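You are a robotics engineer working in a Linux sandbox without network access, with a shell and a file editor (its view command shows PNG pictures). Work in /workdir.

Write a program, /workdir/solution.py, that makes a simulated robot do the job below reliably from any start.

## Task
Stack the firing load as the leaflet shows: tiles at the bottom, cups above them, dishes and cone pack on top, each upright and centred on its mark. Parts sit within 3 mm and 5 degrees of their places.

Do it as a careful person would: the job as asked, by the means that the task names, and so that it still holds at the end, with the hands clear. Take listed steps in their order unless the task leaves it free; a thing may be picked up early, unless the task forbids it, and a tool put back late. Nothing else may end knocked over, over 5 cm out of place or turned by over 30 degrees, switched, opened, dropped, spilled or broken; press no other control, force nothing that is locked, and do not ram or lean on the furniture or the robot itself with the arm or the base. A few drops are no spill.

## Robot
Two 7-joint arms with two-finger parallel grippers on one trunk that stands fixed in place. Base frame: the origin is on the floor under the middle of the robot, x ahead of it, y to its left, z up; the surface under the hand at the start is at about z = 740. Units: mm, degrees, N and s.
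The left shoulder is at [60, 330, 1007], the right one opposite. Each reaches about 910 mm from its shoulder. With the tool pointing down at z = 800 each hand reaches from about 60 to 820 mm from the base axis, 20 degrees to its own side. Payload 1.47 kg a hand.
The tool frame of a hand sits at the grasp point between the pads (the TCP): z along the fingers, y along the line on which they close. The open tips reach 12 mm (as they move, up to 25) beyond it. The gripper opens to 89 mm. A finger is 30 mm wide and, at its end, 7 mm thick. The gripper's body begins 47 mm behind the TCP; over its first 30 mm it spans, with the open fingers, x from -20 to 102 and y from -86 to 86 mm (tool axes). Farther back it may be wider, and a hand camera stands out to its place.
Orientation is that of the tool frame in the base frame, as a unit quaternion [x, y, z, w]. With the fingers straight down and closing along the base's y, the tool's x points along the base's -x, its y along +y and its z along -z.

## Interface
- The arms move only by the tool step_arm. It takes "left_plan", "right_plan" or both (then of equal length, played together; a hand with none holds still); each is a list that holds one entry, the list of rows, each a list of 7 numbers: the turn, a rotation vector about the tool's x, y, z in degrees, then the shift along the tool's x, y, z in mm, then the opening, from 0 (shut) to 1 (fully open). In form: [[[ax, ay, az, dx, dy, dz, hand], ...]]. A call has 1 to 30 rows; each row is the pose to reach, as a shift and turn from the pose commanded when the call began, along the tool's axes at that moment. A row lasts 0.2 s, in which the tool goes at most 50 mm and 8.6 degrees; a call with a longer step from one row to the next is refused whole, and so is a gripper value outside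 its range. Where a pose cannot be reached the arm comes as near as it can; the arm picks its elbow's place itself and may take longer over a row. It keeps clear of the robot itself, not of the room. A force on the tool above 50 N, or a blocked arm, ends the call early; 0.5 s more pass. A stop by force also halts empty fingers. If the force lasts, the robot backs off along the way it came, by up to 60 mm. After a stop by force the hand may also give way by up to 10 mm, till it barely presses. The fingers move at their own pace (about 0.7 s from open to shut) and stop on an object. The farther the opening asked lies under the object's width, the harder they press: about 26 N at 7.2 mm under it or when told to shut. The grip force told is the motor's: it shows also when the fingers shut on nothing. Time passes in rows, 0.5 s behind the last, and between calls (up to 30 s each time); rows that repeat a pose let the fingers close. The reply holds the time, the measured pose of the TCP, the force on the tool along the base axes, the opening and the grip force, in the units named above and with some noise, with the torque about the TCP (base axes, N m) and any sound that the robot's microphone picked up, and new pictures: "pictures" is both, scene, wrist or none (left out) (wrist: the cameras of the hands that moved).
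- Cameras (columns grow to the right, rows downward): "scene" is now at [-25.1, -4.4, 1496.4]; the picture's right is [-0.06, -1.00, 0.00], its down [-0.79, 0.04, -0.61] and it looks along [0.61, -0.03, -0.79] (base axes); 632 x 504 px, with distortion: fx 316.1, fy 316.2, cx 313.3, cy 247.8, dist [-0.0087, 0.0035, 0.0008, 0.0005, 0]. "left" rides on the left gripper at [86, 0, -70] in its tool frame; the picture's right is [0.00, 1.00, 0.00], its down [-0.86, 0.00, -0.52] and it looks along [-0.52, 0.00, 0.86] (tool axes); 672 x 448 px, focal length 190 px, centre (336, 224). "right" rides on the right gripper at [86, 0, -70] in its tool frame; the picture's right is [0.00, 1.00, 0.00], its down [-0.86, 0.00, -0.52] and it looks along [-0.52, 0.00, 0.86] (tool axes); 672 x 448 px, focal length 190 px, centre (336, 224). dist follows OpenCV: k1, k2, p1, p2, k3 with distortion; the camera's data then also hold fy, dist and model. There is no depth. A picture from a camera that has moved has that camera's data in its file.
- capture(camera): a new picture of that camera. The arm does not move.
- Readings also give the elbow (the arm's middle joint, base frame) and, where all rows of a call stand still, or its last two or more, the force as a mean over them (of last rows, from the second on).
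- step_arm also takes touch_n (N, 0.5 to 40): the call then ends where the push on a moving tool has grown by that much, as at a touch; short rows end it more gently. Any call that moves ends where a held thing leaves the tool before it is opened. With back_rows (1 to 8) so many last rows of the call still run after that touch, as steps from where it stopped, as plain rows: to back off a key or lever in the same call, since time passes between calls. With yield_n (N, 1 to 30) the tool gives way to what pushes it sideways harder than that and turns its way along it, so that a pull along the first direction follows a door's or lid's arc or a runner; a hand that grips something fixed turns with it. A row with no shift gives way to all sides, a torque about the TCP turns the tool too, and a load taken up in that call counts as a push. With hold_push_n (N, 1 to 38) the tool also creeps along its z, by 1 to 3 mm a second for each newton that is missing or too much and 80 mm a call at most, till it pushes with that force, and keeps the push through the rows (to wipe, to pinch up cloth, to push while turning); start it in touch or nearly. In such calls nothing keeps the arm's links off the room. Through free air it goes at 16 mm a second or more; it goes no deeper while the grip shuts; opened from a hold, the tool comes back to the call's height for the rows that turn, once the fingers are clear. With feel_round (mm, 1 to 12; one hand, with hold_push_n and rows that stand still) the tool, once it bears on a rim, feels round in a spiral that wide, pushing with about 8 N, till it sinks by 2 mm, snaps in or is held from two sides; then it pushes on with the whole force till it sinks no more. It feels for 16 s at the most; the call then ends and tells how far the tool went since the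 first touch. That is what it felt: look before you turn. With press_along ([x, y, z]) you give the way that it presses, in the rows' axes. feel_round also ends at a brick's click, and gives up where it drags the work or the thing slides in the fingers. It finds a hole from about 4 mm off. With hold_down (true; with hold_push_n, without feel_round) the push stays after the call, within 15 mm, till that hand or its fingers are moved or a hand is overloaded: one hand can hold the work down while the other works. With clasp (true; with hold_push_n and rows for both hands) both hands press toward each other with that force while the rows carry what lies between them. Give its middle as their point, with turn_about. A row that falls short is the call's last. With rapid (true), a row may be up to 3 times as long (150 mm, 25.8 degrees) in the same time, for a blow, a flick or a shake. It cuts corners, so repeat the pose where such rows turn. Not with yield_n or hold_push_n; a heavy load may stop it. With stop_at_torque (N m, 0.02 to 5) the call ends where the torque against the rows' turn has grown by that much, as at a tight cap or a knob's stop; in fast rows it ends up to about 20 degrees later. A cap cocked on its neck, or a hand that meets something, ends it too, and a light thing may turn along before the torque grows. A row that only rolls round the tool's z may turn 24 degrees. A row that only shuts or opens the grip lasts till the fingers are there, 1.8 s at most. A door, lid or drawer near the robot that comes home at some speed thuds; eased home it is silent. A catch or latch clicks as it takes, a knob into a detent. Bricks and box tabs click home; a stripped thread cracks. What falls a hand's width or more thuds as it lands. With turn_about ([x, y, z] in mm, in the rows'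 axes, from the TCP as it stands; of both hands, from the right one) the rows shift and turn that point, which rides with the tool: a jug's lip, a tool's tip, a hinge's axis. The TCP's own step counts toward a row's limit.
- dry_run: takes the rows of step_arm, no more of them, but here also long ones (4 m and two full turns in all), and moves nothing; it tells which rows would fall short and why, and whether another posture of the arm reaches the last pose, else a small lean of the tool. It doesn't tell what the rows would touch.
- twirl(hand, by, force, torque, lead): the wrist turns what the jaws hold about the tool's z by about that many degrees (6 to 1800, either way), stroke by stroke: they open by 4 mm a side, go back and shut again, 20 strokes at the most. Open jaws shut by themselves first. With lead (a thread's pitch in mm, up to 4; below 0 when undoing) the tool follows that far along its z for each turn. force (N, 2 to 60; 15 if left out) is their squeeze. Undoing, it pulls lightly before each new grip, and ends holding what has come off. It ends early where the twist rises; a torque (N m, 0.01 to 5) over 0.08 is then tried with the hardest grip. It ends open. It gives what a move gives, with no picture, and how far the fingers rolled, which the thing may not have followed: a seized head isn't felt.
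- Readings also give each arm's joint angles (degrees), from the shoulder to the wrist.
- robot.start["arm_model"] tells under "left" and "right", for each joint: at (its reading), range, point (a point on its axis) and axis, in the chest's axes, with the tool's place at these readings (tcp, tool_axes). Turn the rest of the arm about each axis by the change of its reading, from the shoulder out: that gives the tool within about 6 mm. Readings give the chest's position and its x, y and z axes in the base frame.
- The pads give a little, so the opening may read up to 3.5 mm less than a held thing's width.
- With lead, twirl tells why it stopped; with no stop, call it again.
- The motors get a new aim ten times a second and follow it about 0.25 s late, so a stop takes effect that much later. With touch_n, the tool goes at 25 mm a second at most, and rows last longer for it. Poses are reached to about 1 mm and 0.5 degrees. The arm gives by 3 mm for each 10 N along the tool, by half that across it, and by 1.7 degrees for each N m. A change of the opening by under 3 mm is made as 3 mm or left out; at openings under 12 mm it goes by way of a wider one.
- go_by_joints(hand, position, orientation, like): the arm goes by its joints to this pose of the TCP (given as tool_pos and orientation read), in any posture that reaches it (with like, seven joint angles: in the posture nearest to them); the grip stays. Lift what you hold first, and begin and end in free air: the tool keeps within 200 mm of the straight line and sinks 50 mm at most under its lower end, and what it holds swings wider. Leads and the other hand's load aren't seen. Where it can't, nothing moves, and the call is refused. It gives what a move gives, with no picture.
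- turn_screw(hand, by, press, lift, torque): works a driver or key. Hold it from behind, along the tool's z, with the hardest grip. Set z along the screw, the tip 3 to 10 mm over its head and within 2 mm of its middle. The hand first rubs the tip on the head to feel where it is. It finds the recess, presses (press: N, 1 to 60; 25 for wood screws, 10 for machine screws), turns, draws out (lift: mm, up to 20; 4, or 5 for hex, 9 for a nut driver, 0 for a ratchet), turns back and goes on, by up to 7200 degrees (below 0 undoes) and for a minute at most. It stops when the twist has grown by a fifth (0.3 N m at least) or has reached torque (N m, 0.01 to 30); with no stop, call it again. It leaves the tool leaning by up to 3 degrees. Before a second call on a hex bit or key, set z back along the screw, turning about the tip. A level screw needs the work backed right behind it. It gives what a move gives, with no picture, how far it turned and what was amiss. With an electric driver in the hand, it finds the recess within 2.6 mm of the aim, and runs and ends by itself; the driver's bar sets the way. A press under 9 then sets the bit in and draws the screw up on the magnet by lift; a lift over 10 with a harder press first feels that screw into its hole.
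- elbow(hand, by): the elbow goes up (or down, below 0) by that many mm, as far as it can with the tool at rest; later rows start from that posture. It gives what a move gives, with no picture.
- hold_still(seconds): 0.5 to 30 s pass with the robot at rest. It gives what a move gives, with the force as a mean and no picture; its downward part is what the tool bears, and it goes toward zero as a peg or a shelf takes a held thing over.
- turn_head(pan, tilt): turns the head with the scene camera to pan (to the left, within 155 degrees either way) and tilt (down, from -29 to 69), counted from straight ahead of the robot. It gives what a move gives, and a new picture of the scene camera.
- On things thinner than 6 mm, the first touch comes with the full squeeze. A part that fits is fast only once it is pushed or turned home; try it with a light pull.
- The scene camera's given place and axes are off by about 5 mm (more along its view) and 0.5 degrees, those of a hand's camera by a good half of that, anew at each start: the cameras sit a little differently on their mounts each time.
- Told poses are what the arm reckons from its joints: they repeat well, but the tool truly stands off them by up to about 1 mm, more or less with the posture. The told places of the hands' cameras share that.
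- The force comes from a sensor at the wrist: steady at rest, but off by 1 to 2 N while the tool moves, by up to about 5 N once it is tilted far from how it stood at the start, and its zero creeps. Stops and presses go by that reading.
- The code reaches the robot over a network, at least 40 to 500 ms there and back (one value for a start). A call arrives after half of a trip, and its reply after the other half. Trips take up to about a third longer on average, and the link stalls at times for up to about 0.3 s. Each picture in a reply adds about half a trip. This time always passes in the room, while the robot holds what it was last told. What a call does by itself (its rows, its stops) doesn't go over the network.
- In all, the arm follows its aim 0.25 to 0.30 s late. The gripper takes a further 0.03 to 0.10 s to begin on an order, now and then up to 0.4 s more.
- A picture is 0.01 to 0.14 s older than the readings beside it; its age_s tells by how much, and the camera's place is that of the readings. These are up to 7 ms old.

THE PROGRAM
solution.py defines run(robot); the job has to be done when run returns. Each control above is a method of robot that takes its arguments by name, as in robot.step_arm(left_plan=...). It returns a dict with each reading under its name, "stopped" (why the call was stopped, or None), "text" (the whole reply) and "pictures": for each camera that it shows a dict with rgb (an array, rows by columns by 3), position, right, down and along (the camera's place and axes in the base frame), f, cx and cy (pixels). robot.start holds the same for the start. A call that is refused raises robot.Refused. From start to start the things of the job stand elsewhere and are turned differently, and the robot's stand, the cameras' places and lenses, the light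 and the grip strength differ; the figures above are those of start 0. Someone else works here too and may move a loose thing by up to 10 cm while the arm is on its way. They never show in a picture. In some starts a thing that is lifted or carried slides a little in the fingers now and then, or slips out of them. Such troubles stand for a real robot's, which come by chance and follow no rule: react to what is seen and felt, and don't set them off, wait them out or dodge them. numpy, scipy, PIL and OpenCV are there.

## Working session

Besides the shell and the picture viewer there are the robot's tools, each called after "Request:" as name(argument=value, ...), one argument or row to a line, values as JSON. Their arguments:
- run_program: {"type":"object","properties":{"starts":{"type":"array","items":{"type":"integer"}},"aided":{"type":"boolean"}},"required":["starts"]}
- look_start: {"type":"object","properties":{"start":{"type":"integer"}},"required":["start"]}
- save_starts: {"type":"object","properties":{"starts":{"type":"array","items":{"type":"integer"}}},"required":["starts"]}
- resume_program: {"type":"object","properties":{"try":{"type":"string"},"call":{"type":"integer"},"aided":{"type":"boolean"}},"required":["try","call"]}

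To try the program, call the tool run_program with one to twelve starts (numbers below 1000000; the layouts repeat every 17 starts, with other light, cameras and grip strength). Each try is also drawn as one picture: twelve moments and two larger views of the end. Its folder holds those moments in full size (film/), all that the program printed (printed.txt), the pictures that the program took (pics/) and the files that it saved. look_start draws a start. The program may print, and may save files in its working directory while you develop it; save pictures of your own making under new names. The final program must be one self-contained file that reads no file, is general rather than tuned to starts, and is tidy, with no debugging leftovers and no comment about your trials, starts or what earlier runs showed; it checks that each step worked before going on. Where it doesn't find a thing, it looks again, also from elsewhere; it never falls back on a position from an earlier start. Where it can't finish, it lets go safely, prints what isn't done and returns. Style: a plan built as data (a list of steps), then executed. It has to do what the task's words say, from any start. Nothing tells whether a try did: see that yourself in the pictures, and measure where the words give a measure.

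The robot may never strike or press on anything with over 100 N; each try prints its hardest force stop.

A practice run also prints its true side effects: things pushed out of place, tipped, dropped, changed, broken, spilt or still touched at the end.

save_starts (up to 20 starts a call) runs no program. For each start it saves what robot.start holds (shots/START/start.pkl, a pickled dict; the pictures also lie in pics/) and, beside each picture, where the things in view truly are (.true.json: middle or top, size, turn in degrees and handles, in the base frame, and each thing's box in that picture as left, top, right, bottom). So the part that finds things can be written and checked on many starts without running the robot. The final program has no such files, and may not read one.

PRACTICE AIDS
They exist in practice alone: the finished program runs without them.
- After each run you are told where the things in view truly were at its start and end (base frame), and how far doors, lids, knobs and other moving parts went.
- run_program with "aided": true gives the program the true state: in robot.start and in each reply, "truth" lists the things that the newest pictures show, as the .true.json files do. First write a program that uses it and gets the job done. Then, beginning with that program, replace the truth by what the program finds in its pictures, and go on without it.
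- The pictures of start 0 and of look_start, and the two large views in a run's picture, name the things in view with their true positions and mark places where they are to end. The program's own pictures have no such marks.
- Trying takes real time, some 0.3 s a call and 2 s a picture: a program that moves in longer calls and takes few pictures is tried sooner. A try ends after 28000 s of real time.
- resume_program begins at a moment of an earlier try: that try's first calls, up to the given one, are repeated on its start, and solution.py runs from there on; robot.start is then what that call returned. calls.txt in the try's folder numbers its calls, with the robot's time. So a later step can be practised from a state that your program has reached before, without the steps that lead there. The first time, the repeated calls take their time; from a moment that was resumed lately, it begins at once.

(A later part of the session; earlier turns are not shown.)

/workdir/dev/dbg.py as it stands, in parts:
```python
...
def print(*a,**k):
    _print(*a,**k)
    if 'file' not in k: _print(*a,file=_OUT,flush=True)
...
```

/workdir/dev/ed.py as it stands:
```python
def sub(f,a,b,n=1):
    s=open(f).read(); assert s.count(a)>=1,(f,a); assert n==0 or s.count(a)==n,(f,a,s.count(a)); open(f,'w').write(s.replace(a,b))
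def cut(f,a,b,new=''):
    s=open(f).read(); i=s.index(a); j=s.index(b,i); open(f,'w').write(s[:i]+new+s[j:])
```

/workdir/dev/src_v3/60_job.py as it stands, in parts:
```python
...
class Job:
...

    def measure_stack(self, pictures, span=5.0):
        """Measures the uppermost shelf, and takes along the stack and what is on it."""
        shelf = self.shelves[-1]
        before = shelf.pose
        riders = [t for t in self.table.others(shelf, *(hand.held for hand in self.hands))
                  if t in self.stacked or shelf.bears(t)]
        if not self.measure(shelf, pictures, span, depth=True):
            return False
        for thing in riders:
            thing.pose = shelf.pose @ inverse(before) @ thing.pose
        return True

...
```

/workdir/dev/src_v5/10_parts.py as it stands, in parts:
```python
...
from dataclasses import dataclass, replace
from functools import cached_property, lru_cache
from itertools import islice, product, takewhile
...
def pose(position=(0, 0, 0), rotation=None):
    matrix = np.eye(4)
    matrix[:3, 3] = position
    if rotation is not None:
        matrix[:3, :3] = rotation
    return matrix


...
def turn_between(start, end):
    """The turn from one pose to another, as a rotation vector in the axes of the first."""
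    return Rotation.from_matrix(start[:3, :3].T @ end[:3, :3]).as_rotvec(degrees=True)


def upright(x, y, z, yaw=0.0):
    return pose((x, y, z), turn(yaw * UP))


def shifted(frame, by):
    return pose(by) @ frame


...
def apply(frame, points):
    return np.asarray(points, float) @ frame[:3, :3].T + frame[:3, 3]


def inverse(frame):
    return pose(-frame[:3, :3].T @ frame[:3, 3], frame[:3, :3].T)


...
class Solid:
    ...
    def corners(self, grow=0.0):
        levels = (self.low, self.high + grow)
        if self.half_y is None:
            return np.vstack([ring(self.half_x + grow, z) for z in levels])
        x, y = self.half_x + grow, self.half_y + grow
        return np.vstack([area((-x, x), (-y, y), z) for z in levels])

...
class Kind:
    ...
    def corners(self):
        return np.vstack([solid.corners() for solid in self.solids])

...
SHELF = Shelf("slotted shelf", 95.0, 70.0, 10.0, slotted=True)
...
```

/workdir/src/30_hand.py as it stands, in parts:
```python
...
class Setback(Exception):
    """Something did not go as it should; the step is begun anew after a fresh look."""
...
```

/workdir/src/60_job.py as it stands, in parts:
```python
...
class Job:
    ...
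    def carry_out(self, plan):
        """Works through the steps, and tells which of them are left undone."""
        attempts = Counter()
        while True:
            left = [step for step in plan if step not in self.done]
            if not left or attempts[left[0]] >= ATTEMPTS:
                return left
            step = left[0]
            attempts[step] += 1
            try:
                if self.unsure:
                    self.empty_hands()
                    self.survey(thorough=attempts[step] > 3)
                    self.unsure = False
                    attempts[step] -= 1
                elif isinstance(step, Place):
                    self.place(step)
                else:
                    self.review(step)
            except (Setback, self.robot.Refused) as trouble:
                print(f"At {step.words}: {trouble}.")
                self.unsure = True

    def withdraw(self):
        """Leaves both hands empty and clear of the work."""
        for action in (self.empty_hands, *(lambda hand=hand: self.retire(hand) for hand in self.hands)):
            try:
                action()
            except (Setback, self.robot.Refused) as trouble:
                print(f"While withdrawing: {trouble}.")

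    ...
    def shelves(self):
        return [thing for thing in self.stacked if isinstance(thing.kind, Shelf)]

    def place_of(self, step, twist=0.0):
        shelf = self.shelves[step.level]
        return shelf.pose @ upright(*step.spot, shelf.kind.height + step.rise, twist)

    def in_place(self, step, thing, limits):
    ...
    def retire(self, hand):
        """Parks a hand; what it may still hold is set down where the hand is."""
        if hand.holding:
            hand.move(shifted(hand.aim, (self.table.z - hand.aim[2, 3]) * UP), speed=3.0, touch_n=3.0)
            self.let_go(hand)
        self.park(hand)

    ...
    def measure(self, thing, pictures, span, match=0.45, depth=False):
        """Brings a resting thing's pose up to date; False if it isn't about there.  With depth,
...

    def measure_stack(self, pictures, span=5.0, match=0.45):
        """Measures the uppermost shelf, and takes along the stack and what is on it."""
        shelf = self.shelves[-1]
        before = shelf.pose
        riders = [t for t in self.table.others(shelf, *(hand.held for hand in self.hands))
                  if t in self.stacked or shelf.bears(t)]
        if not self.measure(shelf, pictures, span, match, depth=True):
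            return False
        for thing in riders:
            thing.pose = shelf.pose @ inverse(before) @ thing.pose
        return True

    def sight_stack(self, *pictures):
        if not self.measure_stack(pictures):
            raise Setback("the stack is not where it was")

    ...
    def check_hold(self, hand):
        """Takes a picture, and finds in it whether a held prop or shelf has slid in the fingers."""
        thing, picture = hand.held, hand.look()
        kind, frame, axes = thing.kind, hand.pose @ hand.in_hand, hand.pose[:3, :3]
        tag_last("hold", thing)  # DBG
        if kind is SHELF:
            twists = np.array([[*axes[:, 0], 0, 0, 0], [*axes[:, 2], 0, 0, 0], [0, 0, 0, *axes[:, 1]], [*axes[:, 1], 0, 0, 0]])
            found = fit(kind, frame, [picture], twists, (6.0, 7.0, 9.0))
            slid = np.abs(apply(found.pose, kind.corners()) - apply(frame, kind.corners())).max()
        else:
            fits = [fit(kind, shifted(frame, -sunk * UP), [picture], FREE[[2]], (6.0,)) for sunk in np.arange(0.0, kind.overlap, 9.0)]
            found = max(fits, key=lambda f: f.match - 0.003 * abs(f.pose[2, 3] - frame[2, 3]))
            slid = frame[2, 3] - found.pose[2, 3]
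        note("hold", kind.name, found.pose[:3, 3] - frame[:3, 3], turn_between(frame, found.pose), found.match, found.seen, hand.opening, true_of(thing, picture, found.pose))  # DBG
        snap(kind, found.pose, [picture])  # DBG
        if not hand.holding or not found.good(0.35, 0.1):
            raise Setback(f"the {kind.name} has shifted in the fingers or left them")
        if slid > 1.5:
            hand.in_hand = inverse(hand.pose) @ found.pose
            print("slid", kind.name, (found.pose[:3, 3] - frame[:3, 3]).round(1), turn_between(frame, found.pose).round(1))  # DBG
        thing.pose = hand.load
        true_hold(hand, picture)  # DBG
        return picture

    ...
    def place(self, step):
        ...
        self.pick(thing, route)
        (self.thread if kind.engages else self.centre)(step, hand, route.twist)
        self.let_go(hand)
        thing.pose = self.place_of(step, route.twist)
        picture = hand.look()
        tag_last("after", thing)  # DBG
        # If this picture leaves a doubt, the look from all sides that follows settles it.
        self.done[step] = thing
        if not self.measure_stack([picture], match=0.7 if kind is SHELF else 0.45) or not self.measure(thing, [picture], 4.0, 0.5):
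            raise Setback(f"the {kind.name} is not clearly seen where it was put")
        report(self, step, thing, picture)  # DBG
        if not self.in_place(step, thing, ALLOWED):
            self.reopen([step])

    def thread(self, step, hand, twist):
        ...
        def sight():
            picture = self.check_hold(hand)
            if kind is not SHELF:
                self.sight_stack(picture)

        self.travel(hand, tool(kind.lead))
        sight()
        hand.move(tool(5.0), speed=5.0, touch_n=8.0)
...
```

```bash
cd /workdir && cp -r src dev/src_v6 && cat > /tmp/e.py <<'E'
import sys; sys.path.insert(0,'dev')
from ed import *
J='src/60_job.py'
sub(J,'''        shelf = self.shelves[step.level]
        return shelf.pose @ upright(*step.spot, shelf.kind.height + step.rise, twist)
''','''        """The shelves have some play on the props, so this is midway between what the step's shelf
        and the bottom one would give."""
        shelf = self.shelves[step.level]
        play = (self.base.pose[:3, 3] - shelf.pose[:3, 3]) * (1, 1, 0)
        return shifted(shelf.pose, play / 2) @ upright(*step.spot, shelf.kind.height + step.rise, twist)
''')
sub(J,'''            slid = np.abs(apply(found.pose, kind.corners()) - apply(frame, kind.corners())).max()
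''','')
sub(J,'''            slid = frame[2, 3] - found.pose[2, 3]
''','')
sub(J,'''        if slid > 1.5:
            hand.in_hand = inverse(hand.pose) @ found.pose
            print("slid", kind.name, (found.pose[:3, 3] - frame[:3, 3]).round(1), turn_between(frame, found.pose).round(1))  # DBG
''','''        if kind is SHELF or frame[2, 3] - found.pose[2, 3] > 1.5:
            hand.in_hand = inverse(hand.pose) @ found.pose
            if np.abs(apply(found.pose, kind.corners()) - apply(frame, kind.corners())).max() > 1.5: print("slid", kind.name, (found.pose[:3, 3] - frame[:3, 3]).round(1), turn_between(frame, found.pose).round(1))  # DBG
''')
sub(J,'''        if not self.measure_stack([picture], match=0.7 if kind is SHELF else 0.45) or not self.measure(thing, [picture], 4.0, 0.5):
            raise Setback(f"the {kind.name} is not clearly seen where it was put")
''','''        if kind is not SHELF:
            self.sight_stack(picture)
        if not self.measure(thing, [picture], 4.0, 0.7 if kind is SHELF else 0.5, depth=kind is SHELF):
            raise Setback(f"the {kind.name} is not clearly seen where it was put")
''')
sub(J,'''            except (Setback, self.robot.Refused) as trouble:
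                print(f"At {step.words}: {trouble}.")
''','''            except Exception as trouble:    # a setback, a refused call, or pictures that can't be made sense of
                if not isinstance(trouble, Setback): print(__import__("traceback").format_exc())  # DBG
                print(f"At {step.words}: {trouble}.")
''')
sub(J,'''        for action in (self.empty_hands, *(lambda hand=hand: self.retire(hand) for hand in self.hands)):
            try:
                action()
            except (Setback, self.robot.Refused) as trouble:
''','''        for action in (self.empty_hands, *(partial(self.retire, hand) for hand in self.hands)):
            try:
                action()
            except Exception as trouble:
''')
sub('src/10_parts.py','cached_property, lru_cache','cached_property, lru_cache, partial')
E
python3 /tmp/e.py && python3 dev/build.py
```

```text
2232 lines
```

```bash
cd /workdir && diff -r dev/src_v6 src; tail -5 solution.py; grep -c LETGO solution.py
```

```text
diff -r dev/src_v6/10_parts.py src/10_parts.py
9c9
< from functools import cached_property, lru_cache
---
> from functools import cached_property, lru_cache, partial
diff -r dev/src_v6/60_job.py src/60_job.py
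87c87,88
<             except (Setback, self.robot.Refused) as trouble:
---
>             except Exception as trouble:    # a setback, a refused call, or pictures that can't be made sense of
>                 if not isinstance(trouble, Setback): print(__import__("traceback").format_exc())  # DBG
93c94
<         for action in (self.empty_hands, *(lambda hand=hand: self.retire(hand) for hand in self.hands)):
---
>         for action in (self.empty_hands, *(partial(self.retire, hand) for hand in self.hands)):
96c97
<             except (Setback, self.robot.Refused) as trouble:
---
>             except Exception as trouble:
109a111,112
>         """The shelves have some play on the props, so this is midway between what the step's shelf
>         and the bottom one would give."""
111c114,115
<         return shelf.pose @ upright(*step.spot, shelf.kind.height + step.rise, twist)
---
>         play = (self.base.pose[:3, 3] - shelf.pose[:3, 3]) * (1, 1, 0)
>         return shifted(shelf.pose, play / 2) @ upright(*step.spot, shelf.kind.height + step.rise, twist)
324d327
<             slid = np.abs(apply(found.pose, kind.corners()) - apply(frame, kind.corners())).max()
328d330
<             slid = frame[2, 3] - found.pose[2, 3]
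333c335
<         if slid > 1.5:
---
>         if kind is SHELF or frame[2, 3] - found.pose[2, 3] > 1.5:
335c337
<             print("slid", kind.name, (found.pose[:3, 3] - frame[:3, 3]).round(1), turn_between(frame, found.pose).round(1))  # DBG
---
>             if np.abs(apply(found.pose, kind.corners()) - apply(frame, kind.corners())).max() > 1.5: print("slid", kind.name, (found.pose[:3, 3] - frame[:3, 3]).round(1), turn_between(frame, found.pose).round(1))  # DBG
480c482,484
<         if not self.measure_stack([picture], match=0.7 if kind is SHELF else 0.45) or not self.measure(thing, [picture], 4.0, 0.5):
---
>         if kind is not SHELF:
>             self.sight_stack(picture)
>         if not self.measure(thing, [picture], 4.0, 0.7 if kind is SHELF else 0.5, depth=kind is SHELF):
    try: _run(robot)
    except Exception: print(traceback.format_exc())
    finally:
        print('cpu',round(time.process_time()-t0),'pictures',len(_LOG))
        _pk.dump(dict(log=_LOG,snaps=_SNAPS),open('log.pkl','wb'))
0
```

```bash
cd /workdir && cat > /tmp/e.py <<'E'
import sys; sys.path.insert(0,'dev')
from ed import *
J='src/60_job.py'
sub(J,'def measure_stack(self, pictures, span=5.0, match=0.45):','def measure_stack(self, pictures, span=5.0):')
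sub(J,'if not self.measure(shelf, pictures, span, match, depth=True):','if not self.measure(shelf, pictures, span, depth=True):')
E
python3 /tmp/e.py && python3 dev/build.py && grep -n "measure_stack" src/*.py
```

```text
2232 lines
src/60_job.py:221:            if self.measure_stack(near, 8.0):
src/60_job.py:240:    def measure_stack(self, pictures, span=5.0):
src/60_job.py:253:        if not self.measure_stack(pictures):
```

Request:
run_program(
  starts=[123,130,132,120,121,122],
  aided=true,
)

```text
start 123: the program ran to its end; ended at 829 s after 396 calls; force stops 0; side effects: none; picture: runs/023_start123/film.png
truly, at the start (base frame, mm): bottom kiln shelf middle [632.0, 173.0, 750.0], turned -77.0 degrees; unfired pink tile middle [448.0, -11.0, 744.0], turned -96.0 degrees; unfired pink tile middle [376.0, -160.0, 744.0], turned 170.0 degrees; short kiln prop middle [486.0, 260.0, 761.0], turned -102.0 degrees; short kiln prop middle [424.0, 275.0, 761.0], turned 96.0 degrees; short kiln prop middle [558.0, 436.0, 761.0], turned -21.0 degrees; slotted kiln shelf middle [680.0, 436.0, 745.0], turned 90.0 degrees; unfired teal cup middle [520.0, 12.0, 762.0], turned 18.0 degrees; unfired teal cup middle [459.0, -128.0, 762.0], turned 33.0 degrees; tall kiln prop middle [386.0, 324.0, 776.0], turned 89.0 degrees; tall kiln prop middle [473.0, 203.0, 776.0], turned -125.0 degrees; tall kiln prop middle [500.0, 359.0, 776.0], turned -78.0 degrees; slotted kiln shelf middle [686.0, -182.0, 745.0], turned -11.0 degrees; unfired yellow dish middle [407.0, -261.0, 750.0], turned 154.0 degrees; unfired yellow dish middle [512.0, -235.0, 750.0], turned -180.0 degrees; cone pack middle [451.0, 115.0, 758.0], turned 19.0 degrees
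truly, at the end (base frame, mm): bottom kiln shelf middle [632.0, 173.0, 750.0], turned -77.0 degrees; short kiln prop middle [580.0, 161.0, 775.0], turned 46.0 degrees; slotted kiln shelf middle [633.0, 173.0, 785.0], turned -76.0 degrees; unfired teal cup middle [619.0, 230.0, 812.0], turned 17.0 degrees; tall kiln prop middle [668.0, 262.0, 826.0], turned 91.0 degrees; tall kiln prop middle [704.0, 110.0, 826.0], turned -126.0 degrees; tall kiln prop middle [580.0, 161.0, 826.0], turned -80.0 degrees; slotted kiln shelf middle [633.0, 174.0, 851.0], turned -77.0 degrees; unfired yellow dish middle [620.0, 232.0, 866.0], turned 153.0 degrees; unfired yellow dish middle [646.0, 116.0, 866.0], turned -151.0 degrees; cone pack middle [685.0, 186.0, 874.0], turned -77.0 degrees; grooved post middle [481.0, -590.0, 804.0], turned -90.0 degrees; grooved post middle [543.0, -590.0, 804.0], turned 0.0 degrees; grooved post middle [605.0, -590.0, 804.0], turned -90.0 degrees; square rim middle [609.0, -455.0, 746.0], turned -87.0 degrees; peg stand middle [574.0, -590.0, 757.0], turned -90.0 degrees
slid slotted shelf [ 0.1 -0.3 -4.5] [-0.   0.3  0. ]
slid cup 16.3
SHIFT slotted shelf 0 [ 685. -182.  746.] to 0 [540. -60. 741.] right 1.0 [(-11, 0), (-45, 0)]
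At the cone pack on the top shelf: the cone pack did not come to stand.
The firing load is stacked.
cpu 52 pictures 131

start 130: the program ran to its end; ended at 871 s after 430 calls; force stops 0; side effects: none; picture: runs/023_start130/film.png
truly, at the start (base frame, mm): bottom kiln shelf middle [598.0, 55.0, 750.0], turned -108.0 degrees; unfired pink tile middle [436.0, -145.0, 744.0], turned -141.0 degrees; unfired pink tile middle [429.0, -246.0, 744.0], turned -131.0 degrees; short kiln prop middle [407.0, 164.0, 761.0], turned -78.0 degrees; short kiln prop middle [602.0, 224.0, 761.0], turned 157.0 degrees; short kiln prop middle [447.0, 71.0, 761.0], turned -62.0 degrees; slotted kiln shelf middle [673.0, 350.0, 745.0], turned 164.0 degrees; unfired teal cup middle [645.0, -141.0, 762.0], turned -116.0 degrees; unfired teal cup middle [531.0, -151.0, 762.0], turned -90.0 degrees; tall kiln prop middle [499.0, 426.0, 776.0], turned 91.0 degrees; tall kiln prop middle [523.0, 332.0, 776.0], turned -168.0 degrees; tall kiln prop middle [394.0, 56.0, 776.0], turned -19.0 degrees; slotted kiln shelf middle [683.0, -319.0, 745.0], turned -36.0 degrees; unfired yellow dish middle [497.0, -392.0, 750.0], turned 151.0 degrees; unfired yellow dish middle [504.0, -238.0, 750.0], turned -89.0 degrees; cone pack middle [432.0, -41.0, 758.0], turned 90.0 degrees
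truly, at the end (base frame, mm): bottom kiln shelf middle [598.0, 55.0, 750.0], turned -108.0 degrees; unfired pink tile middle [580.0, -1.0, 758.0], turned 162.0 degrees; short kiln prop middle [626.0, -35.0, 775.0], turned 125.0 degrees; short kiln prop middle [547.0, 72.0, 775.0], turned -49.0 degrees; slotted kiln shelf middle [597.0, 56.0, 851.0], turned -108.0 degrees; unfired teal cup middle [580.0, -1.0, 812.0], turned -103.0 degrees; unfired teal cup middle [616.0, 111.0, 812.0], turned -77.0 degrees; tall kiln prop middle [547.0, 72.0, 826.0], turned 88.0 degrees; tall kiln prop middle [673.0, 113.0, 826.0], turned -170.0 degrees; tall kiln prop middle [625.0, -35.0, 826.0], turned -22.0 degrees; slotted kiln shelf middle [598.0, 55.0, 785.0], turned -108.0 degrees; unfired yellow dish middle [580.0, -1.0, 866.0], turned 167.0 degrees; unfired yellow dish middle [616.0, 112.0, 866.0], turned -77.0 degrees; cone pack middle [649.0, 40.0, 874.0], turned -107.0 degrees; grooved post middle [481.0, -690.0, 804.0], turned -90.0 degrees; corner button middle [579.0, 572.0, 749.0], turned -90.0 degrees
At the middle shelf on the short props: the right hand stopped on its way: stopped in row 5 (right hand): the held thing left the tool; the commanded pose is now the measured one.
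SHIFT cone pack 0 [433. -41. 746.] to 0 [420. -60. 740.] left 3.3 [(90, 8), (90, 8)]
The firing load is stacked.
cpu 59 pictures 139

start 132: the program ran to its end; ended at 744 s after 380 calls; force stops 0; side effects: none; picture: runs/023_start132/film.png
truly, at the start (base frame, mm): bottom kiln shelf middle [659.0, -20.0, 750.0], turned -90.0 degrees; unfired pink tile middle [507.0, -27.0, 744.0], turned -77.0 degrees; unfired pink tile middle [541.0, -110.0, 744.0], turned 167.0 degrees; short kiln prop middle [430.0, 161.0, 761.0], turned -164.0 degrees; short kiln prop middle [530.0, 254.0, 761.0], turned -158.0 degrees; short kiln prop middle [443.0, 326.0, 761.0], turned -77.0 degrees; slotted kiln shelf middle [697.0, 275.0, 745.0], turned -84.0 degrees; unfired teal cup middle [651.0, -206.0, 762.0], turned -95.0 degrees; unfired teal cup middle [573.0, -214.0, 762.0], turned -95.0 degrees; tall kiln prop middle [546.0, 32.0, 776.0], turned 113.0 degrees; tall kiln prop middle [473.0, 241.0, 776.0], turned -10.0 degrees; tall kiln prop middle [692.0, 111.0, 776.0], turned 77.0 degrees; slotted kiln shelf middle [800.0, -336.0, 745.0], turned 2.0 degrees; unfired yellow dish middle [476.0, -318.0, 750.0], turned 165.0 degrees; unfired yellow dish middle [612.0, -312.0, 750.0], turned -79.0 degrees; cone pack middle [551.0, 181.0, 758.0], turned 55.0 degrees
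truly, at the end (base frame, mm): bottom kiln shelf middle [659.0, -20.0, 750.0], turned -90.0 degrees; unfired pink tile middle [659.0, 39.0, 758.0], turned -89.0 degrees; unfired pink tile middle [659.0, -79.0, 758.0], turned -180.0 degrees; short kiln prop middle [713.0, -98.0, 775.0], turned -164.0 degrees; short kiln prop middle [606.0, -20.0, 775.0], turned 157.0 degrees; slotted kiln shelf middle [659.0, -19.0, 785.0], turned -90.0 degrees; unfired teal cup middle [659.0, -79.0, 812.0], turned -94.0 degrees; tall kiln prop middle [714.0, -98.0, 826.0], turned 114.0 degrees; tall kiln prop middle [713.0, 59.0, 826.0], turned -10.0 degrees; tall kiln prop middle [605.0, -20.0, 826.0], turned 152.0 degrees; slotted kiln shelf middle [659.0, -19.0, 851.0], turned -90.0 degrees; unfired yellow dish middle [659.0, 39.0, 866.0], turned 180.0 degrees; unfired yellow dish middle [659.0, -78.0, 866.0], turned -79.0 degrees; cone pack middle [712.0, -19.0, 874.0], turned -89.0 degrees; corner button middle [629.0, 522.0, 749.0], turned -90.0 degrees; grooved post middle [531.0, -740.0, 804.0], turned -90.0 degrees
SHIFT slotted shelf 0 [ 799. -335.  746.] to 0 [ 480. -160.  741.] right 3.3 [(-178, -14), (90, -14)]
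slid slotted shelf [ 0.1 -0.1 -5. ] [-0.  -0.2 -0. ]
The firing load is stacked.
cpu 47 pictures 120

start 120: the program ran to its end; ended at 854 s after 368 calls; force stops 0; side effects: none; picture: runs/023_start120/film.png
truly, at the start (base frame, mm): bottom kiln shelf middle [588.0, -4.0, 750.0], turned 165.0 degrees; unfired pink tile middle [368.0, -199.0, 744.0], turned 21.0 degrees; unfired pink tile middle [399.0, -321.0, 744.0], turned -132.0 degrees; short kiln prop middle [411.0, -122.0, 761.0], turned 126.0 degrees; short kiln prop middle [361.0, 252.0, 761.0], turned -103.0 degrees; short kiln prop middle [437.0, 130.0, 761.0], turned -65.0 degrees; slotted kiln shelf middle [614.0, 247.0, 745.0], turned -90.0 degrees; unfired teal cup middle [470.0, -159.0, 762.0], turned -100.0 degrees; unfired teal cup middle [477.0, -273.0, 762.0], turned -91.0 degrees; tall kiln prop middle [496.0, 297.0, 776.0], turned -167.0 degrees; tall kiln prop middle [359.0, 361.0, 776.0], turned -82.0 degrees; tall kiln prop middle [389.0, 102.0, 776.0], turned -169.0 degrees; slotted kiln shelf middle [604.0, -254.0, 745.0], turned -83.0 degrees; unfired yellow dish middle [443.0, -462.0, 750.0], turned 45.0 degrees; unfired yellow dish middle [628.0, -465.0, 750.0], turned -158.0 degrees; cone pack middle [358.0, -69.0, 758.0], turned 78.0 degrees
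truly, at the end (base frame, mm): bottom kiln shelf middle [588.0, -4.0, 750.0], turned 165.0 degrees; short kiln prop middle [498.0, -36.0, 775.0], turned -104.0 degrees; short kiln prop middle [650.0, -76.0, 775.0], turned -65.0 degrees; slotted kiln shelf middle [589.0, -4.0, 785.0], turned 165.0 degrees; unfired teal cup middle [531.0, 12.0, 812.0], turned -81.0 degrees; unfired teal cup middle [646.0, -20.0, 812.0], turned -92.0 degrees; tall kiln prop middle [602.0, 48.0, 826.0], turned -167.0 degrees; tall kiln prop middle [498.0, -36.0, 826.0], turned -82.0 degrees; tall kiln prop middle [650.0, -76.0, 826.0], turned -169.0 degrees; slotted kiln shelf middle [589.0, -4.0, 851.0], turned 165.0 degrees; unfired yellow dish middle [646.0, -19.0, 866.0], turned 44.0 degrees; unfired yellow dish middle [532.0, 11.0, 866.0], turned -158.0 degrees; cone pack middle [575.0, -55.0, 874.0], turned 166.0 degrees; corner button middle [529.0, 522.0, 749.0], turned -90.0 degrees; corner button middle [589.0, 522.0, 749.0], turned -90.0 degrees; square rim middle [559.0, -605.0, 746.0], turned -87.0 degrees
At the second cup on the middle shelf: the cup is not where it was.
The firing load is stacked.
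cpu 57 pictures 125

start 121: the program ran to its end; ended at 1013 s after 338 calls; force stops 0; side effects: none; picture: runs/023_start121/film.png
truly, at the start (base frame, mm): bottom kiln shelf middle [655.0, 102.0, 750.0], turned 80.0 degrees; unfired pink tile middle [414.0, -77.0, 744.0], turned 156.0 degrees; unfired pink tile middle [425.0, -191.0, 744.0], turned -20.0 degrees; short kiln prop middle [493.0, 229.0, 761.0], turned 54.0 degrees; short kiln prop middle [454.0, 96.0, 761.0], turned 167.0 degrees; short kiln prop middle [491.0, 408.0, 761.0], turned 161.0 degrees; slotted kiln shelf middle [666.0, 356.0, 745.0], turned -83.0 degrees; unfired teal cup middle [497.0, -81.0, 762.0], turned 26.0 degrees; unfired teal cup middle [524.0, -186.0, 762.0], turned 129.0 degrees; tall kiln prop middle [384.0, 266.0, 776.0], turned 112.0 degrees; tall kiln prop middle [527.0, 80.0, 776.0], turned -15.0 degrees; tall kiln prop middle [510.0, 318.0, 776.0], turned -103.0 degrees; slotted kiln shelf middle [663.0, -142.0, 745.0], turned -87.0 degrees; unfired yellow dish middle [404.0, -358.0, 750.0], turned 77.0 degrees; unfired yellow dish middle [569.0, -329.0, 750.0], turned -125.0 degrees; cone pack middle [457.0, 17.0, 758.0], turned -63.0 degrees
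truly, at the end (base frame, mm): bottom kiln shelf middle [655.0, 102.0, 750.0], turned 80.0 degrees; unfired pink tile middle [414.0, -77.0, 744.0], turned 156.0 degrees; unfired pink tile middle [425.0, -191.0, 744.0], turned -20.0 degrees; short kiln prop middle [493.0, 229.0, 761.0], turned 54.0 degrees; short kiln prop middle [454.0, 96.0, 761.0], turned 167.0 degrees; short kiln prop middle [491.0, 408.0, 761.0], turned 161.0 degrees; slotted kiln shelf middle [666.0, 356.0, 745.0], turned -83.0 degrees; unfired teal cup middle [497.0, -81.0, 762.0], turned 26.0 degrees; unfired teal cup middle [524.0, -186.0, 762.0], turned 129.0 degrees; tall kiln prop middle [384.0, 266.0, 776.0], turned 112.0 degrees; tall kiln prop middle [527.0, 80.0, 776.0], turned -15.0 degrees; tall kiln prop middle [510.0, 318.0, 776.0], turned -103.0 degrees; slotted kiln shelf middle [663.0, -142.0, 745.0], turned -87.0 degrees; unfired yellow dish middle [404.0, -358.0, 750.0], turned 77.0 degrees; unfired yellow dish middle [569.0, -329.0, 750.0], turned -125.0 degrees; cone pack middle [457.0, 17.0, 758.0], turned -63.0 degrees
", line 759, in calibrate
    note("calibrated", table_z, *mounts, len(rows), step[first_picture:].std())  # DBG
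                                                    ^^^^
UnboundLocalError: cannot access local variable 'step' where it is not associated with a value

At the first tile on the bottom shelf: cannot access local variable 'step' where it is not associated with a value.
Traceback (most recent call last):
  File "solution.py", line 1670, in carry_out
    self.survey(thorough=attempts[step] > 3)
    ~~~~~~~~~~~^^^^^^^^^^^^^^^^^^^^^^^^^^^^^
  File "solution.py", line 1785, in survey
    self.table.z = calibrate(pictures, shelves, self.table.z)
                   ~~~~~~~~~^^^^^^^^^^^^^^^^^^^^^^^^^^^^^^^^^
  File "solution.py", line 759, in calibrate
    note("calibrated", table_z, *mounts, len(rows), step[first_picture:].std())  # DBG
                                                    ^^^^
UnboundLocalError: cannot access local variable 'step' where it is not associated with a value

At the first tile on the bottom shelf: cannot access local variable 'step' where it is not associated with a value.
Traceback (most recent call last):
  File "solution.py", line 1670, in carry_out
    self.survey(thorough=attempts[step] > 3)
    ~~~~~~~~~~~^^^^^^^^^^^^^^^^^^^^^^^^^^^^^
  File "solution.py", line 1785, in survey
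    self.table.z = calibrate(pictures, shelves, self.table.z)
                   ~~~~~~~~~^^^^^^^^^^^^^^^^^^^^^^^^^^^^^^^^^
  File "solution.py", line 759, in calibrate
    note("calibrated", table_z, *mounts, len(rows), step[first_picture:].std())  # DBG
                                                    ^^^^
UnboundLocalError: cannot access local variable 'step' where it is not associated with a value

At the first tile on the bottom shelf: cannot access local variable 'step' where it is not associated with a value.
Not done: the first tile on the bottom shelf; the second tile on the bottom shelf; the first short prop on its peg; the second short prop on its peg; the third short prop on its peg; the check of the bottom shelf; the middle shelf on the short props; the first cup on the middle shelf; the second cup on the middle shelf; the first tall prop on its spigot; the second tall prop on its spigot; the third tall prop on its spigot; the check of the middle shelf; the top shelf on the tall props; the cone pack on the top shelf; the first dish on the top shelf; the second dish on the top shelf; the check of the top shelf.
cpu 124 pictures 144

start 122: the program ran to its end; ended at 2367 s after 747 calls; force stops 0; side effects: none; picture: runs/023_start122/film.png
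truly, at the start (base frame, mm): bottom kiln shelf middle [640.0, -93.0, 750.0], turned -91.0 degrees; unfired pink tile middle [483.0, -241.0, 744.0], turned 88.0 degrees; unfired pink tile middle [448.0, -311.0, 744.0], turned -96.0 degrees; short kiln prop middle [459.0, -100.0, 761.0], turned 117.0 degrees; short kiln prop middle [522.0, 213.0, 761.0], turned 75.0 degrees; short kiln prop middle [542.0, 136.0, 761.0], turned 125.0 degrees; slotted kiln shelf middle [712.0, 210.0, 745.0], turned -76.0 degrees; unfired teal cup middle [520.0, -154.0, 762.0], turned -80.0 degrees; unfired teal cup middle [569.0, -298.0, 762.0], turned -110.0 degrees; tall kiln prop middle [513.0, 321.0, 776.0], turned 166.0 degrees; tall kiln prop middle [474.0, 136.0, 776.0], turned -24.0 degrees; tall kiln prop middle [510.0, -37.0, 776.0], turned -25.0 degrees; slotted kiln shelf middle [702.0, -314.0, 745.0], turned -99.0 degrees; unfired yellow dish middle [492.0, -422.0, 750.0], turned -85.0 degrees; unfired yellow dish middle [576.0, -392.0, 750.0], turned -90.0 degrees; cone pack middle [527.0, 77.0, 758.0], turned 8.0 degrees
truly, at the end (base frame, mm): bottom kiln shelf middle [640.0, -93.0, 750.0], turned -91.0 degrees; unfired pink tile middle [642.0, -33.0, 758.0], turned 88.0 degrees; unfired pink tile middle [639.0, -152.0, 758.0], turned -91.0 degrees; short kiln prop middle [696.0, -16.0, 775.0], turned 116.0 degrees; short kiln prop middle [587.0, -92.0, 775.0], turned 59.0 degrees; short kiln prop middle [692.0, -171.0, 775.0], turned 151.0 degrees; slotted kiln shelf middle [712.0, 210.0, 745.0], turned -76.0 degrees; unfired teal cup middle [520.0, -154.0, 762.0], turned -80.0 degrees; unfired teal cup middle [569.0, -298.0, 762.0], turned -110.0 degrees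; tall kiln prop middle [513.0, 321.0, 776.0], turned 166.0 degrees; tall kiln prop middle [474.0, 136.0, 776.0], turned -24.0 degrees; tall kiln prop middle [510.0, -37.0, 776.0], turned -25.0 degrees; slotted kiln shelf middle [702.0, -314.0, 745.0], turned -99.0 degrees; unfired yellow dish middle [492.0, -422.0, 750.0], turned -85.0 degrees; unfired yellow dish middle [576.0, -392.0, 750.0], turned -90.0 degrees; cone pack middle [502.0, 61.0, 758.0], turned -29.0 degrees
 is not to be seen, or lies where no hand can set it upright.
UNFOUND slotted kiln shelf [702.0, -314.0, 745.0] -99.0 0 525
UNFOUND slotted kiln shelf [702.0, -314.0, 745.0] -99.0 0 525
At the middle shelf on the short props: a slotted shelf is not to be seen, or lies where no hand can set it upright.
UNFOUND slotted kiln shelf [702.0, -314.0, 745.0] -99.0 0 525
UNFOUND slotted kiln shelf [702.0, -314.0, 745.0] -99.0 0 525
At the middle shelf on the short props: a slotted shelf is not to be seen, or lies where no hand can set it upright.
UNFOUND slotted kiln shelf [702.0, -314.0, 745.0] -99.0 0 525
At the middle shelf on the short props: a slotted shelf is not to be seen, or lies where no hand can set it upright.
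UNFOUND slotted kiln shelf [702.0, -314.0, 745.0] -99.0 0 525
At the middle shelf on the short props: a slotted shelf is not to be seen, or lies where no hand can set it upright.
UNFOUND slotted kiln shelf [702.0, -314.0, 745.0] -99.0 0 525
At the middle shelf on the short props: a slotted shelf is not to be seen, or lies where no hand can set it upright.
UNFOUND slotted kiln shelf [702.0, -314.0, 745.0] -99.0 0 524
SHIFT cone pack 12 [526.  77. 748.] to 0 [500.  60. 740.] left 1.8 [(97, -12), (60, 0)]
At the middle shelf on the short props: a slotted shelf is not to be seen, or lies where no hand can set it upright.
UNFOUND slotted kiln shelf [702.0, -314.0, 745.0] -99.0 0 525
At the middle shelf on the short props: a slotted shelf is not to be seen, or lies where no hand can set it upright.
UNFOUND slotted kiln shelf [702.0, -314.0, 745.0] -99.0 0 525
At the middle shelf on the short props: a slotted shelf is not to be seen, or lies where no hand can set it upright.
UNFOUND slotted kiln shelf [702.0, -314.0, 745.0] -99.0 0 525
At the middle shelf on the short props: a slotted shelf is not to be seen, or lies where no hand can set it upright.
UNFOUND slotted kiln shelf [702.0, -314.0, 745.0] -99.0 0 525
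At the middle shelf on the short props: a slotted shelf is not to be seen, or lies where no hand can set it upright.
Not done: the middle shelf on the short props; the first cup on the middle shelf; the second cup on the middle shelf; the first tall prop on its spigot; the second tall prop on its spigot; the third tall prop on its spigot; the check of the middle shelf; the top shelf on the tall props; the cone pack on the top shelf; the first dish on the top shelf; the second dish on the top shelf; the check of the top shelf.
cpu 254 pictures 290
```

```bash
cd /workdir && head -40 runs/023_start121/notes.txt | cut -c1-200; echo ------; head -60 runs/023_start122/notes.txt | cut -c1-220; ls runs/023_start121/pics | head -20; cat dev/mont.py
```

```text
easing left [64.8, -25.7, -48.3, 122.2, -19.5, 76.5, -155.8]
easing right [24.0, 3.2, 12.2, 102.4, -0.7, 74.3, -143.7]
  candidate slotted shelf 0.66 [665.27 354.82 740.  ] -82.60 0.39 5.60
Traceback (most recent call last):
  File "solution.py", line 1670, in carry_out
    self.survey(thorough=attempts[step] > 3)
    ~~~~~~~~~~~^^^^^^^^^^^^^^^^^^^^^^^^^^^^^
  File "solution.py", line 1785, in survey
    self.table.z = calibrate(pictures, shelves, self.table.z)
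                   ~~~~~~~~~^^^^^^^^^^^^^^^^^^^^^^^^^^^^^^^^^
  File "solution.py", line 759, in calibrate
    note("calibrated", table_z, *mounts, len(rows), step[first_picture:].std())  # DBG
                                                    ^^^^
UnboundLocalError: cannot access local variable 'step' where it is not associated with a value

At the first tile on the bottom shelf: cannot access local variable 'step' where it is not associated with a value.
  candidate slotted shelf 0.66 [665.1  354.81 740.  ] -82.58 0.41 5.58
Traceback (most recent call last):
  File "solution.py", line 1670, in carry_out
    self.survey(thorough=attempts[step] > 3)
    ~~~~~~~~~~~^^^^^^^^^^^^^^^^^^^^^^^^^^^^^
  File "solution.py", line 1785, in survey
    self.table.z = calibrate(pictures, shelves, self.table.z)
                   ~~~~~~~~~^^^^^^^^^^^^^^^^^^^^^^^^^^^^^^^^^
  File "solution.py", line 759, in calibrate
    note("calibrated", table_z, *mounts, len(rows), step[first_picture:].std())  # DBG
                                                    ^^^^
UnboundLocalError: cannot access local variable 'step' where it is not associated with a value

At the first tile on the bottom shelf: cannot access local variable 'step' where it is not associated with a value.
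  candidate slotted shelf 0.66 [665.4  354.81 740.  ] -82.61 0.39 5.63
Traceback (most recent call last):
  File "solution.py", line 1670, in carry_out
    self.survey(thorough=attempts[step] > 3)
    ~~~~~~~~~~~^^^^^^^^^^^^^^^^^^^^^^^^^^^^^
  File "solution.py", line 1785, in survey
    self.table.z = calibrate(pictures, shelves, self.table.z)
                   ~~~~~~~~~^^^^^^^^^^^^^^^^^^^^^^^^^^^^^^^^^
  File "solution.py", line 759, in calibrate
    note("calibrated", table_z, *mounts, len(rows), step[first_picture:].std())  # DBG
------
easing left [38.4, -20.2, -15.6, 122.8, -5.3, 76.7, -155.0]
easing right [80.1, -31.5, -45.3, 116.3, -21.8, 87.3, -139.5]
  candidate slotted shelf 0.69 [711.15 210.14 740.  ] -75.92 0.83 5.47
Traceback (most recent call last):
  File "solution.py", line 1670, in carry_out
    self.survey(thorough=attempts[step] > 3)
    ~~~~~~~~~~~^^^^^^^^^^^^^^^^^^^^^^^^^^^^^
  File "solution.py", line 1785, in survey
    self.table.z = calibrate(pictures, shelves, self.table.z)
                   ~~~~~~~~~^^^^^^^^^^^^^^^^^^^^^^^^^^^^^^^^^
  File "solution.py", line 759, in calibrate
    note("calibrated", table_z, *mounts, len(rows), step[first_picture:].std())  # DBG
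                                                    ^^^^
UnboundLocalError: cannot access local variable 'step' where it is not associated with a value

At the first tile on the bottom shelf: cannot access local variable 'step' where it is not associated with a value.
  candidate bottom shelf 0.61 [701.2  207.88 740.  ] -83.86 0.21 5.31
  candidate bottom shelf 0.56 [638.94 -91.47 740.  ] -91.55 0.62 5.78
  candidate slotted shelf 0.78 [710.88 209.86 740.  ] -75.92 0.81 5.47
calibrated 739.64 [-0.21  0.26  0.26  0.07  0.19 -0.33] [ 4.04 -0.45 -2.27 -0.15 -0.26  0.37] 9 0.20
  candidate bottom shelf 0.61 [704.7  204.12 739.64] -75.66 0.18 5.34
  candidate bottom shelf 0.56 [639.56 -92.24 739.64] -91.42 0.95 5.76
  candidate slotted shelf 0.80 [710.84 210.69 739.64] -75.69 0.96 5.46
  candidate cup 1.08 [ 568.33 -297.81  739.64] 0.00 0.80 5.40
  candidate cup 1.04 [ 519.08 -153.34  739.64] 0.00 0.77 4.94
  candidate dish 1.13 [ 490.97 -423.01  739.64] 0.00 0.87 2.55
  candidate dish 1.05 [ 575.21 -393.45  739.64] 0.00 0.72 4.23
  candidate dish 0.55 [ 687.68 -617.15  739.64] 0.00 0.20 2.85
  candidate tile 0.91 [ 482.02 -241.    739.64] -2.64 0.88 5.06
  candidate tile 0.89 [ 446.9  -311.16  739.64] 83.45 0.93 5.34
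  candidate cone pack 1.07 [526.44  77.44 739.64] 7.41 0.83 4.70
  candidate cone pack 0.72 [626.21 601.59 739.64] 47.94 0.29 1.79
  candidate cone pack 0.70 [626.9  536.58 739.64] 18.81 0.27 2.45
  candidate tall prop 0.96 [512.17 320.3  739.64] 0.00 0.94 4.01
  candidate tall prop 0.89 [473.26 135.79 739.64] 0.00 0.88 5.75
  candidate tall prop 0.87 [508.87 -36.68 739.64] 0.00 0.76 5.87
  candidate tall prop 0.71 [521.94 212.85 739.64] 0.00 0.37 5.21
  candidate tall prop 0.66 [541.35 136.73 739.64] 0.00 0.36 5.81
  candidate short prop 1.05 [522.01 212.86 739.64] 0.00 0.89 5.50
  candidate short prop 1.03 [541.4  136.8  739.64] 0.00 0.91 5.83
  candidate short prop 1.01 [ 458.09 -100.31  739.64] 0.00 0.82 5.75
  candidate short prop 0.73 [512.18 320.24 739.64] 0.00 0.58 4.76
  candidate short prop 0.58 [508.68 -36.95 739.64] 0.00 0.48 5.89
stock ['slotted shelf']
UNFOUND slotted kiln shelf [702.0, -314.0, 745.0] -99.0 0 525
  candidate bottom shelf 0.60 [701.18 208.54 739.64] -83.71 0.20 5.41
  candidate bottom shelf 0.55 [883.45  96.05 739.64] 49.96 0.20 4.79
  candidate slotted shelf 0.78 [710.84 210.69 739.64] -75.69 0.96 5.46
  candidate cup 1.07 [ 567.91 -297.98  739.64] 0.00 0.84 5.48
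  candidate cup 1.04 [ 519.17 -153.45  739.64] 0.00 0.76 5.39
  candidate dish 1.07 [ 490.3  -423.08  739.64] 0.00 0.76 5.44
  candidate dish 0.98 [ 574.97 -393.3   739.64] 0.00 0.80 5.69
  candidate tile 0.80 [ 446.61 -311.23  739.64] -6.54 0.95 5.93
  candidate tile 0.79 [ 481.7  -241.16  739.64] -2.66 0.96 6.00
  candidate cone pack 1.06 [526.2   76.6  739.64] 6.83 0.92 4.34
  candidate cone pack 0.55 [628.07 528.8  739.64] 27.95 0.25 4.62
  candidate tall prop 0.94 [511.76 320.41 739.64] 0.00 0.87 5.34
  candidate tall prop 0.88 [473.46 135.72 739.64] 0.00 0.86 5.06
  candidate tall prop 0.83 [509.61 -36.51 739.64] 0.00 0.75 5.96
  candidate tall prop 0.70 [521.38 212.45 739.64] 0.00 0.33 5.90
000_left.json
000_left.png
000_right.json
000_right.png
000_scene.json
000_scene.png
005_left.json
005_left.png
008_left.json
008_left.png
011_left.json
011_left.png
013_left.json
013_left.png
018_left.json
018_left.png
021_left.json
021_left.png
025_right.json
025_right.png
import sys,cv2,numpy as np
def mont(ims,out,cols=2,scale=1.,rot=False):
    ims=[cv2.imread(i) if isinstance(i,str) else i for i in ims]
    if rot: ims=[i[::-1,::-1] for i in ims]
    ims=[cv2.resize(i,None,fx=scale,fy=scale,interpolation=cv2.INTER_CUBIC if scale>1 else cv2.INTER_AREA) for i in ims]
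    h=max(i.shape[0] for i in ims); w=max(i.shape[1] for i in ims)
    rows=(len(ims)+cols-1)//cols
    o=np.zeros((rows*h,cols*w,3),np.uint8)
    for k,i in enumerate(ims):
        o[k//cols*h:k//cols*h+i.shape[0],k%cols*w:k%cols*w+i.shape[1]]=i
    cv2.imwrite(out,o)
if __name__=='__main__':
    mont(sys.argv[4:],sys.argv[1],int(sys.argv[2]),float(sys.argv[3]))
```

```bash
cd /workdir && python3 dev/mont.py dev/a.png 3 0.75 runs/023_start121/pics/008_left.png runs/023_start121/pics/021_left.png runs/023_start121/pics/025_right.png runs/023_start122/pics/$(ls runs/023_start122/pics | grep left.png | sed -n 3p) runs/023_start122/pics/$(ls runs/023_start122/pics | grep right.png | sed -n 3p) runs/023_start122/pics/$(ls runs/023_start122/pics | grep right.png | sed -n 7p) runs/023_start120/pics/$(ls runs/023_start120/pics | grep left.png | sed -n 3p) runs/023_start123/pics/$(ls runs/023_start123/pics | grep right.png | sed -n 3p) runs/023_start130/pics/$(ls runs/023_start130/pics | grep right.png | sed -n 7p)
```

```text
(no output)
```

View /workdir/dev/a.png

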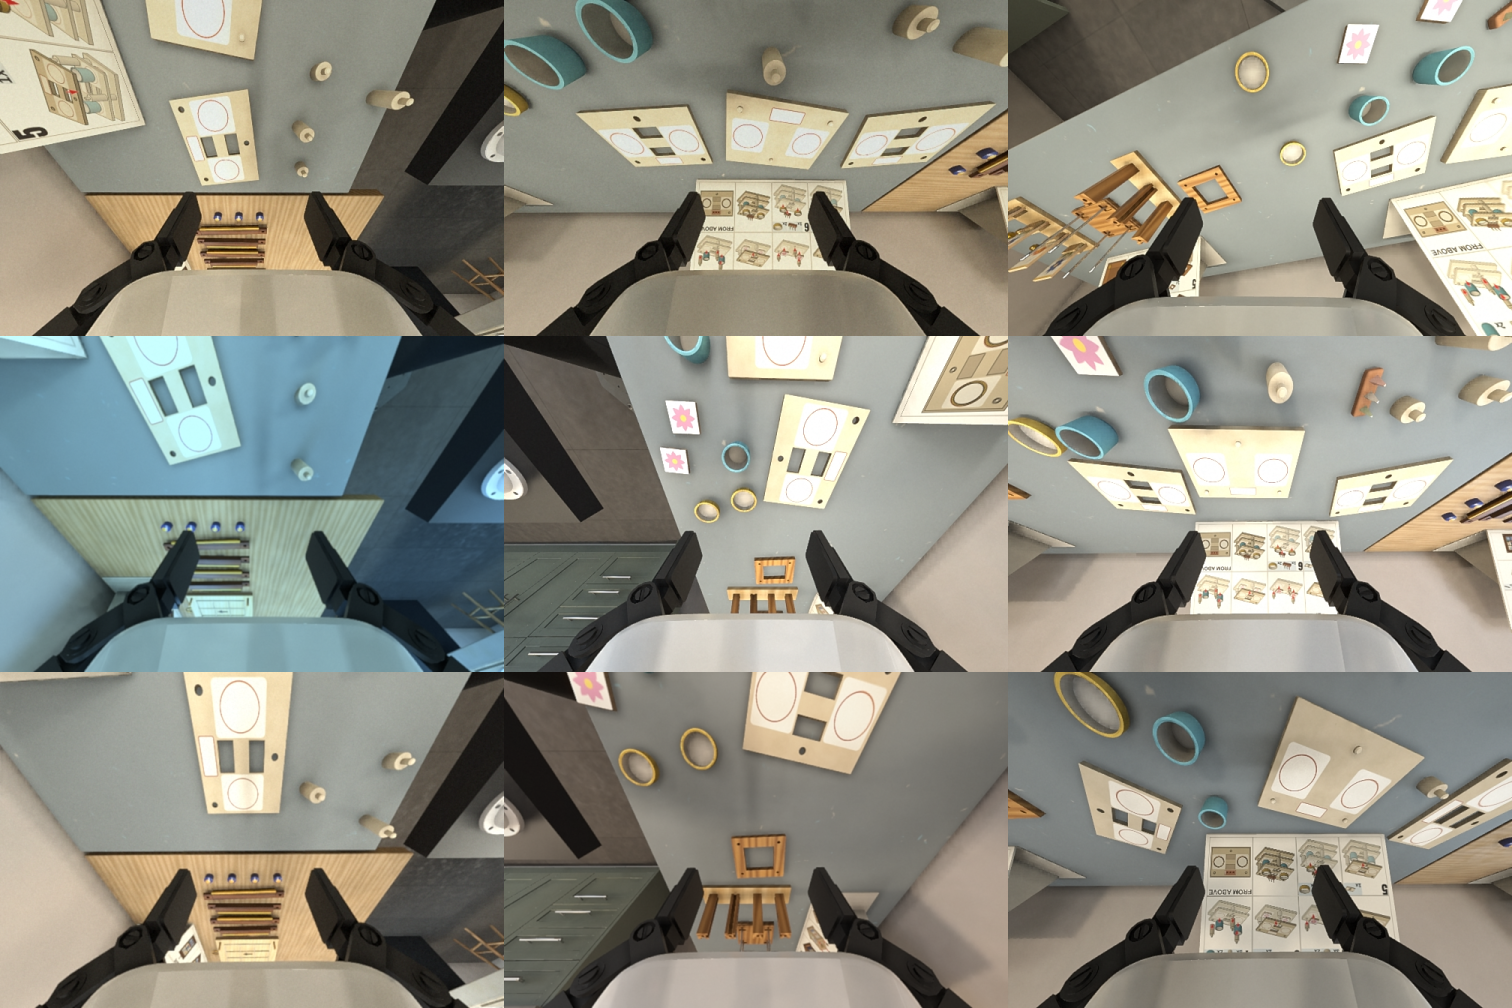

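```bash
cd /workdir && cat dev/det.py dev/surveys.py dev/lay.py; ls runs | wc -l; du -sh runs; df -h . | tail -1; ls shots; ls shots/5 shots/5/pics
```

```text
import sys; sys.path.insert(0,'/workdir/dev')
from core import *
import core,time,collections
cv2.setNumThreads(1)
log=[]
core.note=lambda *a:log.append(a)
runs=survey_runs()
if len(sys.argv)>1: runs=runs[int(sys.argv[1])::int(sys.argv[2])]
for run in runs:
    P,H=load_some(run,range(12)); s=int(run.split('start')[-1]); T=true_things(s%17)
    t0=time.process_time(); log.clear()
    S=Survey(P,740.); S.find_standing((BASE,SHELF),True)
    z=calibrate(P,S.things,740.)
    S=Survey(P,z)
    S.find_all(np.zeros(MAP_SIZE[::-1],bool)); n=[(t.kind.name,round(tilt_of(t.pose))) for t in S.things if t.fallen]
    top,B=S.surroundings()
    err=[]
    for f in S.things:
        t=min((t for t in T if t.kind is f.kind),key=lambda t:gap(t.pose,f.pose))
        err.append((gap(t.pose,f.pose),abs(wrap(yaw_of(t.pose)-yaw_of(f.pose),f.kind.symmetry)) if f.kind.symmetry else 0))
    print('==',s,'z %.1f'%z,n,len(S.things),'%.1fs'%(time.process_time()-t0),'worst',np.max(err,0))
    out=[]
    for k in KIT:
        tr=[];fa=[]
        for a in log:
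            if a[0]=='  candidate' and a[1]==k.name:
                d=min(np.linalg.norm(t.pose[:2,3]-a[3][:2]) for t in T if t.kind is k)
                (tr if d<9 else fa).append((round(a[2],2),round(a[5],2)))
        out.append('%s %s/%s'%(k.name[:5],min(tr,key=sum) if tr else None,max(fa,key=sum) if fa else ''))
    print('   ',*out)
    pickle.dump(dict(z=z,things=[(t.kind.name,t.pose) for t in S.things],top=top,bulk=B),open('/workdir/dev/table%02d.pkl'%s,'wb'))
    im=cv2.applyColorMap(np.clip(B*1.5,0,255).astype(np.uint8),cv2.COLORMAP_JET); im[top]=(80,80,80)
    for t in S.things: cv2.polylines(im,[cv2.convexHull(to_cells(apply(t.pose,t.kind.solids[0].corners())).astype(np.int32))],True,(255,255,255))
    cv2.imwrite('dev/bulk%02d.png'%s,im.transpose(1,0,2)[::-1,::-1])
import pickle,sys,numpy as np
for run in sys.argv[1:]:
    L=pickle.load(open(run+'/log.pkl','rb'))['log']
    out=[]
    for i,e in enumerate(L):
        if e['hand']=='left' and np.linalg.norm(e['tool'][:2,3]-(500,380))<3: out.append((i,sum(s for _,_,s in e['things'])))
        if e['hand']=='left' and np.linalg.norm(e['tool'][:2,3]-(430,300))<3: out.append(('o',i))
    print(run,len(L),out)
import json,glob,pickle,numpy as np,cv2
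def truth(s):
    T={}
    for c in ['scene','left','right']:
        for t in json.load(open(f'shots/{s}/pics/000_{c}.true.json'))['things']:
            T[(t['name'],tuple(t['centre']))]=t
    return sorted(T.values(),key=lambda t:t['name'])
if __name__=='__main__':
  tiles=[]
  for s in range(17):
    T=truth(s)
    print('---',s,len(T))
    for t in T: print('  ',t['name'],t['centre'],t['size'],t['yaw'],t['tilt'], [k for k in t if k not in('name','centre','size','yaw','tilt','foot_top_z','box')] or '')
78
5.3G	runs
/dev/vda        252G  6.9G   75G   9% /
0
1
10
1000
11
12
13
14
15
16
17
18
19
2
20
21
22
23
24
25
26
27
28
29
3
30
31
32
33
4
5
5003
6
7
8
9
90001
shots/5:
pics
start.pkl

shots/5/pics:
000_left.json
000_left.png
000_left.true.json
000_right.json
000_right.png
000_right.true.json
000_scene.json
000_scene.png
000_scene.true.json
```

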